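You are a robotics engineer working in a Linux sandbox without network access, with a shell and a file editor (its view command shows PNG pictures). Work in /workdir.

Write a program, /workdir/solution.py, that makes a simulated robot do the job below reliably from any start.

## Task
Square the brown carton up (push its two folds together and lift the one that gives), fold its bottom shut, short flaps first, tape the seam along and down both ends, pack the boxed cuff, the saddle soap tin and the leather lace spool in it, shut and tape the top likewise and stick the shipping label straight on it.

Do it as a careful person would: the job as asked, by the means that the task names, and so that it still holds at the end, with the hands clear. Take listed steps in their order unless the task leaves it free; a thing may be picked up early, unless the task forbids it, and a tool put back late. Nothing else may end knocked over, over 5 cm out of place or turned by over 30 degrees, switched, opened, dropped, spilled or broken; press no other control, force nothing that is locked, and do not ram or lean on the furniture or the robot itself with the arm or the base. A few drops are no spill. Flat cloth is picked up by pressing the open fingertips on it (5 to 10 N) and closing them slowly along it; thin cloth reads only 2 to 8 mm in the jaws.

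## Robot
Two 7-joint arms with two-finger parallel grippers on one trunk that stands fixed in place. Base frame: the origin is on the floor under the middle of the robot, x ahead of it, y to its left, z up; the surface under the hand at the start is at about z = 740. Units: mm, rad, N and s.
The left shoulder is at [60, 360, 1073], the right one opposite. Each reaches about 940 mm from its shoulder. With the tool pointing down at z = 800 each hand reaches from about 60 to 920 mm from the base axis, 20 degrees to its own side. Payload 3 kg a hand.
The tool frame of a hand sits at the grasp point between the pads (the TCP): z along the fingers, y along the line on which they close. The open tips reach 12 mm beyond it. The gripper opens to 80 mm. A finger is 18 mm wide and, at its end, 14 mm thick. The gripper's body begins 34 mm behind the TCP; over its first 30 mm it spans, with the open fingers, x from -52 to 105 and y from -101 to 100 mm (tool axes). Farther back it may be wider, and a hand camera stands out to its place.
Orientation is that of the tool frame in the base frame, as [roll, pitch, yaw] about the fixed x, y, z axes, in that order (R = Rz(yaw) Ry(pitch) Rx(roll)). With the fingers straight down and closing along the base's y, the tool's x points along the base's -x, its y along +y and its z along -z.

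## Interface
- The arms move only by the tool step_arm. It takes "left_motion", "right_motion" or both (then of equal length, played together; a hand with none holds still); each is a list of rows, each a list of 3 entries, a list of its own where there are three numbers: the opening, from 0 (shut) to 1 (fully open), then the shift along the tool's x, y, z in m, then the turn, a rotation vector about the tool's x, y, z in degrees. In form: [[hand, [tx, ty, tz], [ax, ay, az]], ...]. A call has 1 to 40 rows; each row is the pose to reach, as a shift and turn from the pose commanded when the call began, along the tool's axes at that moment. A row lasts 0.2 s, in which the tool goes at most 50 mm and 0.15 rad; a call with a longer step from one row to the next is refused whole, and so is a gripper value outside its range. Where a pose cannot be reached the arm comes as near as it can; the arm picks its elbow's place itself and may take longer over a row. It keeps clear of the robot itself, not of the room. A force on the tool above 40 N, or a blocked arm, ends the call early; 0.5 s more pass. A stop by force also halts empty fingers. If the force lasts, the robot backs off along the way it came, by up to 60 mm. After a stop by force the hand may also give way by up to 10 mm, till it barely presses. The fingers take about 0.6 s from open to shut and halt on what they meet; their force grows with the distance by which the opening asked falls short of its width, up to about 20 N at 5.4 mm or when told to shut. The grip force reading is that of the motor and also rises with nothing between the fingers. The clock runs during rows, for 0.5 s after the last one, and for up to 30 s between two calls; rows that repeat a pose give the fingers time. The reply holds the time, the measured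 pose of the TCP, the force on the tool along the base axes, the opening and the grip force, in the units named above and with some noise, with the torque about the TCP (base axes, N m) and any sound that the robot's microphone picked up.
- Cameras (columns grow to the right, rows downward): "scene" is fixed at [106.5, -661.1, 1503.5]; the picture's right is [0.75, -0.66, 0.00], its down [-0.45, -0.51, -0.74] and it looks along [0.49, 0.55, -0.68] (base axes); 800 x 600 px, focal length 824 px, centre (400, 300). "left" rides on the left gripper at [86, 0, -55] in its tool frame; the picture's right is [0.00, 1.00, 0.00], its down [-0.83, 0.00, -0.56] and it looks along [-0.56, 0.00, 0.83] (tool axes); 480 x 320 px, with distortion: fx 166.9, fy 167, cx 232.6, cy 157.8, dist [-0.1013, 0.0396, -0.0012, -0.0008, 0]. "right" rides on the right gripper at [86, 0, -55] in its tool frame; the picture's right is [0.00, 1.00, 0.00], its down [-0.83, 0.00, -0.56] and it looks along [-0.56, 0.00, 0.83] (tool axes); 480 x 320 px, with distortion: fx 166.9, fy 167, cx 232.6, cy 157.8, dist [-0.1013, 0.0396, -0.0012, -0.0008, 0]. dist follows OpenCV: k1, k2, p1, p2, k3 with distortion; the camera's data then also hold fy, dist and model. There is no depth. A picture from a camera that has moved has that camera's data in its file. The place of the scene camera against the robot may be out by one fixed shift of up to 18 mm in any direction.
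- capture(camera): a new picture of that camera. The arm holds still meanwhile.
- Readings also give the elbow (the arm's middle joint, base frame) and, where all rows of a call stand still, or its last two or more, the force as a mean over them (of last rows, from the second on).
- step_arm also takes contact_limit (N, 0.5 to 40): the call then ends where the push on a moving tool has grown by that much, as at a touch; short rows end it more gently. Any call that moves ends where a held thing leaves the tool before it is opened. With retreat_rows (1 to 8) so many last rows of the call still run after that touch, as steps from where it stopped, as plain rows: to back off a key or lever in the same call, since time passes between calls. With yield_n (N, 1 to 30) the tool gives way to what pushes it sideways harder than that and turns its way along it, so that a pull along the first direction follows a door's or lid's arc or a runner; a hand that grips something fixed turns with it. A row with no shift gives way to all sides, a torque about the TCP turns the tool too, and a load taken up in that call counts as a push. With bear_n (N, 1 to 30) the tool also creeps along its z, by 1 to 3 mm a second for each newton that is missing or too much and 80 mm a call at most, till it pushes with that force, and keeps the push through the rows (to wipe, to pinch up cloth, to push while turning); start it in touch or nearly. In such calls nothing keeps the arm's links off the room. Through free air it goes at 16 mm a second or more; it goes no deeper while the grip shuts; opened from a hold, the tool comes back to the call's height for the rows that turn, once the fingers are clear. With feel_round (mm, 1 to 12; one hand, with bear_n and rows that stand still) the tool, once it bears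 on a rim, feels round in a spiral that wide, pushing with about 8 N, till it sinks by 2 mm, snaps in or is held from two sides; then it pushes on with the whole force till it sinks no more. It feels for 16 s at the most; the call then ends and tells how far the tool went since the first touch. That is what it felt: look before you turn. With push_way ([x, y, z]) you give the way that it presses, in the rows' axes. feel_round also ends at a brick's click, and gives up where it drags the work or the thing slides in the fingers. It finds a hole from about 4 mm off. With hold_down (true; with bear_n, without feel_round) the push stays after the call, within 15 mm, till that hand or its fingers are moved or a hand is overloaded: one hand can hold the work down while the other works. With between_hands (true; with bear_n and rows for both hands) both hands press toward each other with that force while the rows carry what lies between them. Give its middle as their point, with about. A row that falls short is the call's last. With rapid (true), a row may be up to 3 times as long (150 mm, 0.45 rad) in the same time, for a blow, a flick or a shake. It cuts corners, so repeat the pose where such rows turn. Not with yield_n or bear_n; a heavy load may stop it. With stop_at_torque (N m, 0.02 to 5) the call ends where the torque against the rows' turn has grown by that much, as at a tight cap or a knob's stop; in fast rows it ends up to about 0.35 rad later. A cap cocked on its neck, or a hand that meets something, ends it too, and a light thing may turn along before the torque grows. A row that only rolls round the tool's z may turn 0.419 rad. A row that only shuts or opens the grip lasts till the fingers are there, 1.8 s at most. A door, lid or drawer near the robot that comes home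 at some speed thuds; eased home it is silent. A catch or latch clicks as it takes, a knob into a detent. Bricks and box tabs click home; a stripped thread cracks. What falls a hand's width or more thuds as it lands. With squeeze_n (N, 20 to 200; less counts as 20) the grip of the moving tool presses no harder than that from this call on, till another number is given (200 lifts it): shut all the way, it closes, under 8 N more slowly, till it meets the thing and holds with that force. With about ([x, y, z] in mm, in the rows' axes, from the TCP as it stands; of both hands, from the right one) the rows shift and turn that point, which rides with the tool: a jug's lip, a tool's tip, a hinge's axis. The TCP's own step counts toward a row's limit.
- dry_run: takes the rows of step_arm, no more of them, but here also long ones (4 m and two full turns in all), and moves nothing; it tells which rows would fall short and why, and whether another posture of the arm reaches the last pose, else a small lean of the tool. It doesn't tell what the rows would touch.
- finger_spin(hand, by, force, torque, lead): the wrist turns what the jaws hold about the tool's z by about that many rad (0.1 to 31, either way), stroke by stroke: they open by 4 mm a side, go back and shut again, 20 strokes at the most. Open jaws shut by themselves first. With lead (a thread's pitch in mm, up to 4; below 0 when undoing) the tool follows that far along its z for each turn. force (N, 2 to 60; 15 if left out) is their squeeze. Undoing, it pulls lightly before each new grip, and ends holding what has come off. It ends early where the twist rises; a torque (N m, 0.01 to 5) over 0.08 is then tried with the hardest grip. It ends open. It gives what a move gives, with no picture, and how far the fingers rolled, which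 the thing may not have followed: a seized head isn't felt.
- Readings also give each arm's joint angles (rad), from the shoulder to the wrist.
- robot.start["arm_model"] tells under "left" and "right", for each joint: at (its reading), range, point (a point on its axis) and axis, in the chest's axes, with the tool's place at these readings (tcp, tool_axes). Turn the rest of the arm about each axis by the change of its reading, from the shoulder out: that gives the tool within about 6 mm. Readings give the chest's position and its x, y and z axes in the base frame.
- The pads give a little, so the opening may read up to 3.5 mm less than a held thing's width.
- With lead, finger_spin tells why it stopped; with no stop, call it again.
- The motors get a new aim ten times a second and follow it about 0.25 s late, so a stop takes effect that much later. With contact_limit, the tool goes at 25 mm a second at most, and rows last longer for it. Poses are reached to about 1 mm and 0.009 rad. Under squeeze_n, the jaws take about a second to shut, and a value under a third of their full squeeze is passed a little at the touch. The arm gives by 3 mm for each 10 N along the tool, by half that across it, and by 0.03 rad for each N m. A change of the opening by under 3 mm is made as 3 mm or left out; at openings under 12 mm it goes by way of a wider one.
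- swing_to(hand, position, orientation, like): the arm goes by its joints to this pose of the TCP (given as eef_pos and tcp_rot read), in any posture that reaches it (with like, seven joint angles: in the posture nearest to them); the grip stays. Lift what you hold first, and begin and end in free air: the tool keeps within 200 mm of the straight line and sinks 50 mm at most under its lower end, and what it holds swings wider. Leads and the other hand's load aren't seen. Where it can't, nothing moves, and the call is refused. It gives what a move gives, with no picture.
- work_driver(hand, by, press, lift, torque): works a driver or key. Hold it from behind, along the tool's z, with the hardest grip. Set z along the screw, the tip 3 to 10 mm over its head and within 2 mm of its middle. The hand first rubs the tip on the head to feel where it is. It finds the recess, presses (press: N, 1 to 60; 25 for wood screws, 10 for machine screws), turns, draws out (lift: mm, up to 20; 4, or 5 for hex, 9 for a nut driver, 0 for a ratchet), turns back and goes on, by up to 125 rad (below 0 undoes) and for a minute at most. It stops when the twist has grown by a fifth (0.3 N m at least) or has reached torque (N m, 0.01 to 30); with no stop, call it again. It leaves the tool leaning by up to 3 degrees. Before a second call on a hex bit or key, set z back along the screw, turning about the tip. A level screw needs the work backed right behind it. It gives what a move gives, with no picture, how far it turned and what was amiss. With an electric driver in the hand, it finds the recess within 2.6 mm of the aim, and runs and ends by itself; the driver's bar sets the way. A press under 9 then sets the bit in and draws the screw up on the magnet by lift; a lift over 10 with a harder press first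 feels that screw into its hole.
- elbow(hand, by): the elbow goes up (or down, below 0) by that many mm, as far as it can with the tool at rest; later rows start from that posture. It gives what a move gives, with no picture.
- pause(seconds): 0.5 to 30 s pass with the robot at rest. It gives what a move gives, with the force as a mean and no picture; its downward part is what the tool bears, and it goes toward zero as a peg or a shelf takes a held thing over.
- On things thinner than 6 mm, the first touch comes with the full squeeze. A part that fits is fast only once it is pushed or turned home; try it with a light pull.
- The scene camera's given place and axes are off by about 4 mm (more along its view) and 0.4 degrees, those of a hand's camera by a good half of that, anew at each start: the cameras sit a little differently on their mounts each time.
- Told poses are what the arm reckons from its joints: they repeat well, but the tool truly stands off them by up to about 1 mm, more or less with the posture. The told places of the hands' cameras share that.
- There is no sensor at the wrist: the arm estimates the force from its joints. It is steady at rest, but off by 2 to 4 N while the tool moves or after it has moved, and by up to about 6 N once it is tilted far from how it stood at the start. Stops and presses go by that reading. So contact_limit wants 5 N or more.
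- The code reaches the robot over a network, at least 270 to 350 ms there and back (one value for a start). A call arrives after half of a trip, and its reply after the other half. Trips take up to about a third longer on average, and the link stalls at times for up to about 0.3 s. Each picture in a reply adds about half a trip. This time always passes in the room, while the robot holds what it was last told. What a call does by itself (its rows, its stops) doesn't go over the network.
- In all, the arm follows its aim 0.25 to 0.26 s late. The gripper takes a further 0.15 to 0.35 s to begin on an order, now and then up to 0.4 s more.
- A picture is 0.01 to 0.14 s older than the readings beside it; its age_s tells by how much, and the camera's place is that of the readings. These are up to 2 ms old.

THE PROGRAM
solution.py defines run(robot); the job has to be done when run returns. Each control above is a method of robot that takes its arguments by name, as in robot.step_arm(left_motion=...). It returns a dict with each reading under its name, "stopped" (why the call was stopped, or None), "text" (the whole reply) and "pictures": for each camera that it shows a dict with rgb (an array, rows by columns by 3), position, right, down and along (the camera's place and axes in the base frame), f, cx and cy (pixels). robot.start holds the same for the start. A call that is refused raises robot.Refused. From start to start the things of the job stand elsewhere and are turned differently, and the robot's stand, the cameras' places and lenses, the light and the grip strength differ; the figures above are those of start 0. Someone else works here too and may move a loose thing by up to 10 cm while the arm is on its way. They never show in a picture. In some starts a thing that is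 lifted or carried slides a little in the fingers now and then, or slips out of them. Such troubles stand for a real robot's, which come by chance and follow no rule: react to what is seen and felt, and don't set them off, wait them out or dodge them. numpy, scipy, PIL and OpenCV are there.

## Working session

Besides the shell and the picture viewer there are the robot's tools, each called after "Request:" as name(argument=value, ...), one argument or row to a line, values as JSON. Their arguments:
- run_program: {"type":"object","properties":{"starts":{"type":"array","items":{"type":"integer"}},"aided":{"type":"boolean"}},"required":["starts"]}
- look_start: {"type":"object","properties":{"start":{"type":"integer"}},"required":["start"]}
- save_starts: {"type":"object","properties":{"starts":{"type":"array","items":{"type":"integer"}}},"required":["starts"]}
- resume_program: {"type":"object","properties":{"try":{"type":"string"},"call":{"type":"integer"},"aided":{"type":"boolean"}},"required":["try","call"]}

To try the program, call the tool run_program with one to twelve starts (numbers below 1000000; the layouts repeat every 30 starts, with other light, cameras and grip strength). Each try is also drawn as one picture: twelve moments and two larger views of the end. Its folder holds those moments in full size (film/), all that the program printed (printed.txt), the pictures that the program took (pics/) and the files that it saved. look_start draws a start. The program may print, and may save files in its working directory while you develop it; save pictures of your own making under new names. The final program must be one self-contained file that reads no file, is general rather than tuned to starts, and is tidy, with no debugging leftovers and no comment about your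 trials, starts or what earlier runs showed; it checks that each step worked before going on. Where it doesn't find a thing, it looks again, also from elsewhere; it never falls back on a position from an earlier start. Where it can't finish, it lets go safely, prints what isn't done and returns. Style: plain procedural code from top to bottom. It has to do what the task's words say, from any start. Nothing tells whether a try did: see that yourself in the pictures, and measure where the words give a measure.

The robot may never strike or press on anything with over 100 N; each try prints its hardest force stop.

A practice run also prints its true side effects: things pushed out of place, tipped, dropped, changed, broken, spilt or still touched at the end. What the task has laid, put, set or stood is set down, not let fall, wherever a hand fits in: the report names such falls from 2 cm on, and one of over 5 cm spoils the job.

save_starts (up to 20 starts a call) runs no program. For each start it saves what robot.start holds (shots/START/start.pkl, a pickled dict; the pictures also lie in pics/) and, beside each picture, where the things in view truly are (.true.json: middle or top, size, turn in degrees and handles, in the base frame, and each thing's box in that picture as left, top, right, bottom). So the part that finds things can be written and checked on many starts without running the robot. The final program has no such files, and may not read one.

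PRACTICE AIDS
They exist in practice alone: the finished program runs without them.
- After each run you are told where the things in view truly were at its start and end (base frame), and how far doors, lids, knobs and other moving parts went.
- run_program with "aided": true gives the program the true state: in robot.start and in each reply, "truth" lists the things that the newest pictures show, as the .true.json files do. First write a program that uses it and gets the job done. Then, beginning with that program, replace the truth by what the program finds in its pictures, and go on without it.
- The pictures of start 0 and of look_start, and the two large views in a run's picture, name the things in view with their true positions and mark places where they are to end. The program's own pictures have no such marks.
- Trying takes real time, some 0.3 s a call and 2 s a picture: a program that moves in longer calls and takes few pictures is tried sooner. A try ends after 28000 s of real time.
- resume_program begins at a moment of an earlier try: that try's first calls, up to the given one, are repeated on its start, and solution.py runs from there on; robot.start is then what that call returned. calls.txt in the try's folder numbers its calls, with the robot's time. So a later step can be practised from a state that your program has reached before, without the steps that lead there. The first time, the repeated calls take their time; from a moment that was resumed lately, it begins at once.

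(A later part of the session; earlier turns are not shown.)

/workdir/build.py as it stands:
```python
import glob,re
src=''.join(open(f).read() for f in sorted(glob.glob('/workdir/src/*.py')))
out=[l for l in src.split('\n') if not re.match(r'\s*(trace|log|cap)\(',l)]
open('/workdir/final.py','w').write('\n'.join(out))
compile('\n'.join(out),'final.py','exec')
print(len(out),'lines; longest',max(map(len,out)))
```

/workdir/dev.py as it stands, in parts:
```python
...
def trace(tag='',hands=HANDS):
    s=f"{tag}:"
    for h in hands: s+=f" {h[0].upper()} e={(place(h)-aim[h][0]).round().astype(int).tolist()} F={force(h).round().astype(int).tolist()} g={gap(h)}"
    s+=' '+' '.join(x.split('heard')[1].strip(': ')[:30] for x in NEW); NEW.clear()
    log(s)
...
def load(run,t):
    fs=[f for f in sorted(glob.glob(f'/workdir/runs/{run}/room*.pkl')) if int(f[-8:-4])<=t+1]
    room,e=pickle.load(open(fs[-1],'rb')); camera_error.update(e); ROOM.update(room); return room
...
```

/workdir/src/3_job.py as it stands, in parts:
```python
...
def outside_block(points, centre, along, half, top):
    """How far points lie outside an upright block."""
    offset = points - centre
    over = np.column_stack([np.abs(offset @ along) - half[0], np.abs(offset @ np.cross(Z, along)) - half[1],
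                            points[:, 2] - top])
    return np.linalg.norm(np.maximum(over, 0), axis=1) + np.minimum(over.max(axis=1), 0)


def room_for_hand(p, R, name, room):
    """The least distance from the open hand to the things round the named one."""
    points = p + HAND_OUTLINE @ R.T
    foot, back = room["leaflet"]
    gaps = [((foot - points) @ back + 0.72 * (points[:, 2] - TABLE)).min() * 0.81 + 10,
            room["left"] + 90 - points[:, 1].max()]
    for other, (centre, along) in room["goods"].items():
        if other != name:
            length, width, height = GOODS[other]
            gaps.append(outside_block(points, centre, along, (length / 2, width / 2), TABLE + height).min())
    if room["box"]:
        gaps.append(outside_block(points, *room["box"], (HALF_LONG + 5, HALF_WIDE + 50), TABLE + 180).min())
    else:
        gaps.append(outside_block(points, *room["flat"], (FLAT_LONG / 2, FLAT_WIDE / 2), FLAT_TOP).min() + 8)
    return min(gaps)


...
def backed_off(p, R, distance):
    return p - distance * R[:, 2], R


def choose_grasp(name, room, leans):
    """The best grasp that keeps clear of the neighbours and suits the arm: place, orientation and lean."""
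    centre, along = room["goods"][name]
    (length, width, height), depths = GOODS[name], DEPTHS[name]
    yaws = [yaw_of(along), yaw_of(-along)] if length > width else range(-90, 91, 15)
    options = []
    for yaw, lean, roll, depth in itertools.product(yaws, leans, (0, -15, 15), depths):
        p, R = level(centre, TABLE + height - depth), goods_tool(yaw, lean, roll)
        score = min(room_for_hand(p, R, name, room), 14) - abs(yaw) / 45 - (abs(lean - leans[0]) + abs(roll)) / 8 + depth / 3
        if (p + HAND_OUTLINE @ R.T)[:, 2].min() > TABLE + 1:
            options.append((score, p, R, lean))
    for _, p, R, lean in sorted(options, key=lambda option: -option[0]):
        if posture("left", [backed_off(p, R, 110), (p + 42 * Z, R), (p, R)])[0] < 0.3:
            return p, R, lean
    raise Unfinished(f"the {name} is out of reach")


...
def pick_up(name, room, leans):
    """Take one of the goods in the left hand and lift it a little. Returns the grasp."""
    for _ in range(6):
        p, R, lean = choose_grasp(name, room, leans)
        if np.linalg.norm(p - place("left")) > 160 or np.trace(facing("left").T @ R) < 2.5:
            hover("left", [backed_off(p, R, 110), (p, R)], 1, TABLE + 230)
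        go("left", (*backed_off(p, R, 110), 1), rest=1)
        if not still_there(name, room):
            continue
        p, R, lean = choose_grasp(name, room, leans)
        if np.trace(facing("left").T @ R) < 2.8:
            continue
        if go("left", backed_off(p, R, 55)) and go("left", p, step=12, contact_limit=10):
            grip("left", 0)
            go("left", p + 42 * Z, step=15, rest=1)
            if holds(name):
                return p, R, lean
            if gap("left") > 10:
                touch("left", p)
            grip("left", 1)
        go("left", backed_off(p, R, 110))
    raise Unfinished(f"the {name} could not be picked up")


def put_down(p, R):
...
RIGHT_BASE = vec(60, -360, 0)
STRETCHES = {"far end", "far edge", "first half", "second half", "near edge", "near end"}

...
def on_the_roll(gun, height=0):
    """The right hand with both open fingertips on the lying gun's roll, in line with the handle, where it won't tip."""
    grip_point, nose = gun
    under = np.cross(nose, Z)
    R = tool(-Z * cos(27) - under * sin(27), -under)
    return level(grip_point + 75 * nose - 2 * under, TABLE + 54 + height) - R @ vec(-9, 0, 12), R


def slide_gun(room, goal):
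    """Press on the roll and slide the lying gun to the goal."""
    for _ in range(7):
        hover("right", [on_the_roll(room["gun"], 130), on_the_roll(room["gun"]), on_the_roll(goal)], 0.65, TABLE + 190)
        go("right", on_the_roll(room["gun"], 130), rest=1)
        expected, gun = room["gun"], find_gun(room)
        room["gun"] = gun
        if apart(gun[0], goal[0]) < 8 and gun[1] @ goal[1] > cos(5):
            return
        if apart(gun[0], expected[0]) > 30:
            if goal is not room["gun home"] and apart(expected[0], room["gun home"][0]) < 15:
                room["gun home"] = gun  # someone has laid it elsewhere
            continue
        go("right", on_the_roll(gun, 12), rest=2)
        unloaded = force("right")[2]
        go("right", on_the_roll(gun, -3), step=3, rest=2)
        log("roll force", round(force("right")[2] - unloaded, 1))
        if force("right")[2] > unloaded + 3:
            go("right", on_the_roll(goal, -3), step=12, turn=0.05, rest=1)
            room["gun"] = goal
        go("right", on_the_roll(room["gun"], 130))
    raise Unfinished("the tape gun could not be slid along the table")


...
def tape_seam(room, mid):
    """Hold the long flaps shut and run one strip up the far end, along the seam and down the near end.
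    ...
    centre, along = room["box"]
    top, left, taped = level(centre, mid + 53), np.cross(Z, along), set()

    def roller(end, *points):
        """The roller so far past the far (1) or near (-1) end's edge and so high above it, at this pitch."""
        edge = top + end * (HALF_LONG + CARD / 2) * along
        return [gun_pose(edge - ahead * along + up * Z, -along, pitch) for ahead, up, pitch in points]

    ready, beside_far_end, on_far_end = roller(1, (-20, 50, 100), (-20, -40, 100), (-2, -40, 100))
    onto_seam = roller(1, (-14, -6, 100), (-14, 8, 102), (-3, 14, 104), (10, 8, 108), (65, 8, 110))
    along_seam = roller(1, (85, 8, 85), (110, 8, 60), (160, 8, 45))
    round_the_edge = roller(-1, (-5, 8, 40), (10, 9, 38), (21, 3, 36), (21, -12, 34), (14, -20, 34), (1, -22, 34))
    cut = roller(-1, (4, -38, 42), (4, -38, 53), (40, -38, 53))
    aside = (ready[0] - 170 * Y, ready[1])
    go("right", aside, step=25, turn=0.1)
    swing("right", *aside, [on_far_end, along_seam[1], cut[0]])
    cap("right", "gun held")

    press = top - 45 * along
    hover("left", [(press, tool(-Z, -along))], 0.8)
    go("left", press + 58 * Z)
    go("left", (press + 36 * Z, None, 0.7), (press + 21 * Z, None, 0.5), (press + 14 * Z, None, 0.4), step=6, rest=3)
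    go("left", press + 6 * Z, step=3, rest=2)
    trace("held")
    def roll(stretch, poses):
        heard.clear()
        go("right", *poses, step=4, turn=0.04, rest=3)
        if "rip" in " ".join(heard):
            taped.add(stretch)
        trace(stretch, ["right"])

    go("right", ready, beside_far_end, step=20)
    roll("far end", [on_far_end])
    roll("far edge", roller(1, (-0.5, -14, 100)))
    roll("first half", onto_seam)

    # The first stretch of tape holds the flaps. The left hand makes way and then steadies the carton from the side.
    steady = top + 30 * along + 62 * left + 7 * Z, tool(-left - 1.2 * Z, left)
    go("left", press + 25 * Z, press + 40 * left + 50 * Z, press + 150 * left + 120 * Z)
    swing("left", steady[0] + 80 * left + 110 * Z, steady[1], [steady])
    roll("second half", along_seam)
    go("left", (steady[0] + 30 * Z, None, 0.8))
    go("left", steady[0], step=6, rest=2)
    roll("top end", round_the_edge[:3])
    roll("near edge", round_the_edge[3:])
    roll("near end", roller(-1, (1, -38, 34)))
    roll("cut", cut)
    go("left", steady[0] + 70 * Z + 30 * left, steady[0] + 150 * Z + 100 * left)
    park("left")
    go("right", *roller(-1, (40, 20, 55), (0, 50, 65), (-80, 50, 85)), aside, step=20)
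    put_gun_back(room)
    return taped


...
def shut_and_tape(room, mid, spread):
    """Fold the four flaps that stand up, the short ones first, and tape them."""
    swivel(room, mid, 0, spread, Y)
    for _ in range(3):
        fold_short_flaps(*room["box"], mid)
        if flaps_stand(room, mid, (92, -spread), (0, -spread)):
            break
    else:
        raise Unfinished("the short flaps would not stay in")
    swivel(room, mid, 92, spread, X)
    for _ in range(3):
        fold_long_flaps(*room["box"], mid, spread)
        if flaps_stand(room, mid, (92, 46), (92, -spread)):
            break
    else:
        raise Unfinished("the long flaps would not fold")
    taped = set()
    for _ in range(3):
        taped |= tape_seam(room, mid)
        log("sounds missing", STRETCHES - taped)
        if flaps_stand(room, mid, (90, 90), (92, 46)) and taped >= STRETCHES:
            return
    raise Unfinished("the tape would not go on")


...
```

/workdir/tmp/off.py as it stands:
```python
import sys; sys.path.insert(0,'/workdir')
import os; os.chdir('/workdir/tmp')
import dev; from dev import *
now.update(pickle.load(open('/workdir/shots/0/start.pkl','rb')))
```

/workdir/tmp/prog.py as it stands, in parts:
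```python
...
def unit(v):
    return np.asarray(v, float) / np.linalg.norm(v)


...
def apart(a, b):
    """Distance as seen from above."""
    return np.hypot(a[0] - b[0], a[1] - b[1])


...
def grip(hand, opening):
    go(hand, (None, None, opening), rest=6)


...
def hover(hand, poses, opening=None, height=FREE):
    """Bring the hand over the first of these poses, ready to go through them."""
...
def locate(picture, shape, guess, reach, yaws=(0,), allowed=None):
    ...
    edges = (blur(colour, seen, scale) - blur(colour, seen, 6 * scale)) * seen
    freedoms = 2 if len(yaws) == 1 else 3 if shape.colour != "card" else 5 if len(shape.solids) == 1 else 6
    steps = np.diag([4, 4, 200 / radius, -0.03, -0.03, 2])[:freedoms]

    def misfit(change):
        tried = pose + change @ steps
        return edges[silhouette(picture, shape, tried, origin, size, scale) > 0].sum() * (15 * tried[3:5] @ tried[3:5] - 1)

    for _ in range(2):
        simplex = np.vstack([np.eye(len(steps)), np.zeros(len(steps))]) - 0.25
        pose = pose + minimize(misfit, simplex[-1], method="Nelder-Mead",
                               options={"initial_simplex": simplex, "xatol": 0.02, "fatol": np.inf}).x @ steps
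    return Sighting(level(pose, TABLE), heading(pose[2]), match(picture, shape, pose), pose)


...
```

View /workdir/runs/091_start202/film.png

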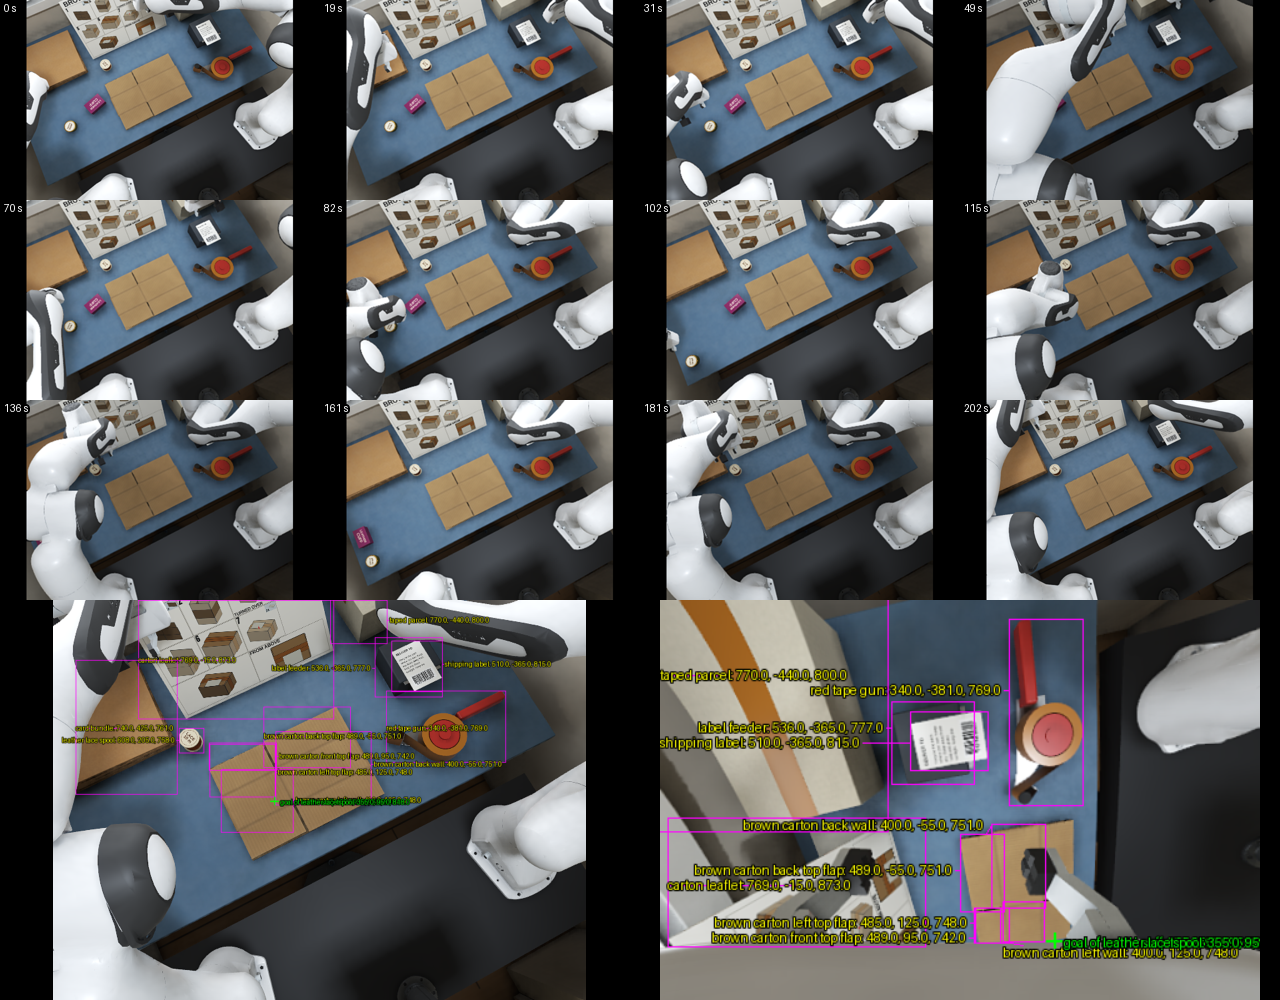

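```bash
cd /workdir && python - <<'E'
import json,glob
seen=set()
for s in range(30):
    for f in glob.glob(f'shots/{s}/pics/*.true.json'):
        d=json.load(open(f)); d=d if isinstance(d,list) else d.get('things',d)
        for t in d:
            if t['name'] in('card bundle','taped parcel') and (s,t['name']) not in seen:
                seen.add((s,t['name'])); 
                if t['name']=='card bundle' or s<3: print(s,t['name'],t.get('centre'),t.get('size'),t.get('yaw'))
E
```

```text
0 card bundle [840.0, 375.0, 761.0] [365.0, 248.0, 42.0] -90.0
1 card bundle [790.0, 475.0, 761.0] [365.0, 248.0, 42.0] -90.0
4 card bundle [740.0, 425.0, 761.0] [365.0, 248.0, 42.0] -90.0
6 card bundle [740.0, 325.0, 761.0] [365.0, 248.0, 42.0] -90.0
12 card bundle [740.0, 525.0, 761.0] [365.0, 248.0, 42.0] -90.0
14 card bundle [740.0, 425.0, 761.0] [365.0, 248.0, 42.0] -90.0
16 card bundle [740.0, 425.0, 761.0] [365.0, 248.0, 42.0] -90.0
17 card bundle [740.0, 475.0, 761.0] [365.0, 248.0, 42.0] -90.0
18 card bundle [790.0, 375.0, 761.0] [365.0, 248.0, 42.0] -90.0
20 card bundle [790.0, 475.0, 761.0] [365.0, 248.0, 42.0] -90.0
22 card bundle [740.0, 425.0, 761.0] [365.0, 248.0, 42.0] -90.0
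23 card bundle [790.0, 475.0, 761.0] [365.0, 248.0, 42.0] -90.0
25 card bundle [740.0, 375.0, 761.0] [365.0, 248.0, 42.0] -90.0
28 card bundle [790.0, 375.0, 761.0] [365.0, 248.0, 42.0] -90.0
29 card bundle [740.0, 425.0, 761.0] [365.0, 248.0, 42.0] -90.0
```

```bash
cd /workdir && cat > tmp/t5.py <<'E'
from off import *
rooms=pickle.load(open('rooms.pkl','rb'))
print(type(rooms), list(rooms)[:3] if isinstance(rooms,dict) else len(rooms))
r=rooms[list(rooms)[0]] if isinstance(rooms,dict) else rooms[0]
print(r)
E
cd tmp && python t5.py; grep -h handy ../runs/091*/log.txt ../runs/087*/log.txt | cut -c1-90 | awk 'NR%2==1'
```

```text
<class 'dict'> [0, 1, 2]
{'front': 320.0, 'middle': -50.0, 'left': 565.0, 'box': None, 'flat': (array([560.79398336, -39.59303291, 740.        ]), array([-0.08715574, -0.9961947 ,  0.        ])), 'goods': {'boxed cuff': (array([450., 259., 740.]), array([0.99026807, 0.1391731 , 0.        ])), 'saddle soap tin': (array([625., 366., 740.]), array([1., 0., 0.])), 'leather lace spool': (array([577., 274., 740.]), array([1., 0., 0.]))}, 'leaflet': (array([746., -61., 740.]), array([ 0.9961947 , -0.08715574,  0.        ]))}
[523] handy [ 431. -421.  740.] 94.61445185930414 from [ 421. -421.  740.]
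[1159] handy [ 430. -326.  740.] 90.0505811334325 from [ 360. -326.  740.]
[1107] handy [ 414. -253.  740.] 90.04281099005226 from [ 354. -423.  740.]
[1192] handy [ 426. -290.  740.] 77.93933956191921 from [ 356. -470.  740.]
[1118] handy [ 429. -311.  740.] 89.95484014269694 from [ 409. -471.  740.]
[644] handy [ 423. -283.  740.] 83.6015772869524 from [ 383. -373.  740.]
[471] handy [ 431. -360.  740.] 104.21595742360503 from [ 451. -430.  740.]
[447] handy [ 431. -421.  740.] 94.48641770150614 from [ 421. -421.  740.]
[1222] handy [ 441. -409.  740.] 71.08853528991858 from [ 461. -409.  740.]
[1103] handy [ 430. -327.  740.] 89.76172024536143 from [ 360. -327.  740.]
[1059] handy [ 426. -422.  740.] 101.9928843709847 from [ 456. -422.  740.]
[1034] handy [ 419. -270.  740.] 89.82854555006783 from [ 359. -470.  740.]
```

```bash
cd /workdir && cp -r src tmp/src_091 && python - <<'E'
s=open('src/3_job.py').read()
def rep(a,b):
    global s
    assert s.count(a)==1,(s.count(a),a)
    s=s.replace(a,b)
rep("""    gaps = [((foot - points) @ back + 0.72 * (points[:, 2] - TABLE)).min() * 0.81 + 10,
            room["left"] + 90 - points[:, 1].max()]
""","""    spare_cartons = vec(room["front"] + BENCH_DEPTH + 124, room["left"] - 190, TABLE)
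    gaps = [((foot - points) @ back + 0.72 * (points[:, 2] - TABLE)).min() * 0.81 + 10,
            outside_block(points, spare_cartons, X, (126, 186), TABLE + 42).min(),
            room["left"] + 90 - points[:, 1].max()]
""")
rep('''def choose_grasp(name, room, leans):
    """The best grasp that keeps clear of the neighbours and suits the arm: place, orientation and lean."""
''','''def choose_grasp(name, room, leans, blocked):
    """The best grasp that keeps clear of the neighbours, suits the arm and is unlike those that were blocked."""
''')
rep("""        score = min(room_for_hand(p, R, name, room), 14) - abs(yaw) / 45 - (abs(lean - leans[0]) + abs(roll)) / 8 + depth / 3
""","""        score = min(room_for_hand(p, R, name, room), 14) + depth / 3
        score -= abs(yaw) / 45 + (abs(lean - leans[0]) + abs(roll)) / 8
        score -= 20 * sum(apart(p, other) < 10 and abs(R[:, 1] @ closing) > cos(40) for other, closing in blocked)
""")
rep("""    for _ in range(6):
        p, R, lean = choose_grasp(name, room, leans)
""","""    blocked = []
    for _ in range(8):
        p, R, lean = choose_grasp(name, room, leans, blocked)
""")
rep("""        p, R, lean = choose_grasp(name, room, leans)
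        if np.trace""","""        p, R, lean = choose_grasp(name, room, leans, blocked)
        if np.trace""")
rep("""            grip("left", 1)
        go("left", backed_off(p, R, 110))
    raise""","""            grip("left", 1)
        else:
            blocked.append((p, R[:, 1]))
        go("left", backed_off(p, R, 110))
    raise""")
rep("""    for _ in range(7):
        hover("right", [on_the_roll(room["gun"], 130)""","""    for attempt in range(7):
        hover("right", [on_the_roll(room["gun"], 130)""")
rep("gun[1] @ goal[1] > cos(5):","gun[1] @ goal[1] > cos(4 + 2 * attempt):")
rep("""            go("right", on_the_roll(goal, -3), step=12, turn=0.05, rest=1)
""","""            # The gun only turns with the hand while it slides, so a short way is made longer.
            detour = max(0, 25 - apart(gun[0], goal[0]) / 2) * (gun[1] @ goal[1] < cos(4))
            halfway = ((gun[0] + goal[0]) / 2 - detour * gun[1], unit(gun[1] + goal[1]))
            go("right", on_the_roll(halfway, -3), on_the_roll(goal, -3), step=12, turn=0.05, rest=1)
""")
rep("""    ready, beside_far_end, on_far_end = roller(1, (-20, 50, 100), (-20, -40, 100), (-2, -40, 100))
""","""    ready, beside_far_end = roller(1, (-20, 50, 100), (-20, -40, 100))
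""")
rep("""[on_far_end, along_seam[1], cut[0]]""","""[beside_far_end, along_seam[1], cut[0]]""")
rep("""        if "rip" in " ".join(heard):
            taped.add(stretch)
        trace(stretch, ["right"])
""","""        if "rip" in " ".join(heard):
            taped.add(stretch)
        trace(stretch, ["right"])
        return stretch in taped
""")
rep("""    roll("far end", [on_far_end])
    roll("far edge", roller(1, (-0.5, -14, 100)))
""","""    # The gun gives in the jaws, so the roller is pushed in deeper till the tape is heard to take.
    depths = [0, 2.5, 5, 7.5]
    while not roll("far end", roller(1, (depths[0], -40, 100))) and len(depths) > 1:
        depths.pop(0)
    for depth in depths:
        if roll("far edge", roller(1, (depth, -40, 100), (depth + 1.5, -14, 100))):
            break
""")
rep("""    roll("near edge", round_the_edge[3:])
    roll("near end", roller(-1, (1, -38, 34)))
""","""    for depth in (0, 2.5, 5):
        if roll("near edge", round_the_edge[3:] + roller(-1, (1 - depth, -22, 34))):
            break
    for depth in (depth, depth + 2.5):
        if roll("near end", roller(-1, (1 - depth, -38, 34))):
            break
""")
rep("(21, -12, 34), (14, -20, 34), (1, -22, 34))","(21, -12, 34), (14, -20, 34))")
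open('src/3_job.py','w').write(s)
E
grep -n "near edge\|near end" runs/091*/log.txt | cut -c6-90 | sed -E 's/, /,/g; s/.log.txt:[0-9]+//' | paste - - | cut -c1-170
```

```text
091_start203:[630] near edge: R e=[-3,-1,1] F=[-5,-1,-2] g=22.7 rip	091_start203:[633] near end: R e=[-3,-1,2] F=[-4,-2,1] g=22.7 rip
091_start203:[1281] near edge: R e=[-3,-1,0] F=[-5,-1,1] g=22.7 rip	091_start203:[1284] near end: R e=[-3,0,1] F=[-4,-1,0] g=22.7 rip
091_start204:[585] near edge: R e=[-2,0,-2] F=[-8,-1,-2] g=22.4 rip	091_start204:[587] near end: R e=[-2,0,-2] F=[-7,-1,-3] g=22.4 rip
091_start204:[1228] near edge: R e=[-4,-2,-2] F=[-8,-2,-2] g=22.4 rip	091_start204:[1231] near end: R e=[-4,-2,-1] F=[-6,-3,-2] g=22.4 rip
091_start205:[638] near edge: R e=[-3,1,1] F=[-11,5,-6] g=22.2 rip	091_start205:[640] near end: R e=[-4,1,1] F=[-8,5,-7] g=22.2 rip
091_start205:[1318] near edge: R e=[-5,-3,0] F=[-10,3,-4] g=22.2 rip	091_start205:[1320] near end: R e=[-5,-3,1] F=[-9,6,-6] g=22.2 rip
091_start208:[593] near edge: R e=[-3,0,1] F=[-8,3,-2] g=23.2 rip	091_start208:[596] near end: R e=[-2,0,1] F=[-6,3,-2] g=23.2 rip
091_start208:[1242] near edge: R e=[-3,1,-2] F=[-9,1,-5] g=22.8 rip	091_start208:[1244] near end: R e=[-2,0,-2] F=[-7,3,-5] g=23.0 rip
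091_start209:[592] near edge: R e=[-2,1,-1] F=[-8,0,-4] g=23.1 rip	091_start209:[594] near end: R e=[-1,0,-1] F=[-7,0,-3] g=23.2 rip
091_start209:[752] near edge: R e=[-1,0,-1] F=[-8,0,-4] g=23.1 rip	091_start209:[755] near end: R e=[-1,0,0] F=[-7,0,-4] g=23.2 rip
091_start209:[911] near edge: R e=[-3,0,1] F=[-9,-2,-4] g=22.7 	091_start209:[913] near end: R e=[-2,0,0] F=[-6,0,-4] g=22.8 
091_start210:[594] near edge: R e=[-3,0,1] F=[-7,-2,-3] g=22.3 rip	091_start210:[597] near end: R e=[-2,0,1] F=[-6,-1,-4] g=22.3 rip
091_start210:[1254] near edge: R e=[-4,-3,0] F=[-8,-2,-4] g=22.3 rip	091_start210:[1256] near end: R e=[-4,-3,0] F=[-6,-1,-4] g=22.3 rip
```

```bash
cd /workdir && python - <<'E'
s=open('src/3_job.py').read()
def rep(a,b):
    global s
    assert s.count(a)==1,(s.count(a),a)
    s=s.replace(a,b)
a=s.index("    # The gun gives in the jaws"); b=s.index('    roll("first half", onto_seam)')
s=s[:a]+'''    depth = roll_on_wall("far end", 1, 0, [-40], 100)
    roll_on_wall("far edge", 1, depth + 1.5, [-40, -14], 100)
'''+s[b:]
a=s.index('    roll("top end", round_the_edge[:3])'); b=s.index('    roll("cut", cut)')
s=s[:a]+'''    roll("last stretch", round_the_edge)
    depth = roll_on_wall("near edge", -1, -1, [-22], 34)
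    roll_on_wall("near end", -1, depth, [-22, -38], 34)
'''+s[b:]
rep('''        return stretch in taped
''','''        return stretch in taped

    def roll_on_wall(stretch, end, depth, heights, pitch):
        """The gun gives in the jaws, so the roller is pushed in deeper till the tape is heard to take."""
        for depth in (depth, depth + 2.5, depth + 5):
            if roll(stretch, roller(end, *[(end * depth, up, pitch) for up in heights])):
                break
        return depth
''')
rep('''STRETCHES = {"far end", "far edge", "first half", "second half", "near edge", "near end"}''',
'''STRETCHES = {"far end", "far edge", "first half", "second half", "last stretch", "near edge", "near end"}''')
rep('''    for _ in range(3):
        taped |= tape_seam(room, mid)
''','''    for _ in range(2):
        taped |= tape_seam(room, mid)
''')
open('src/3_job.py','w').write(s)
E
python build.py
```

```text
1467 lines; longest 127
```

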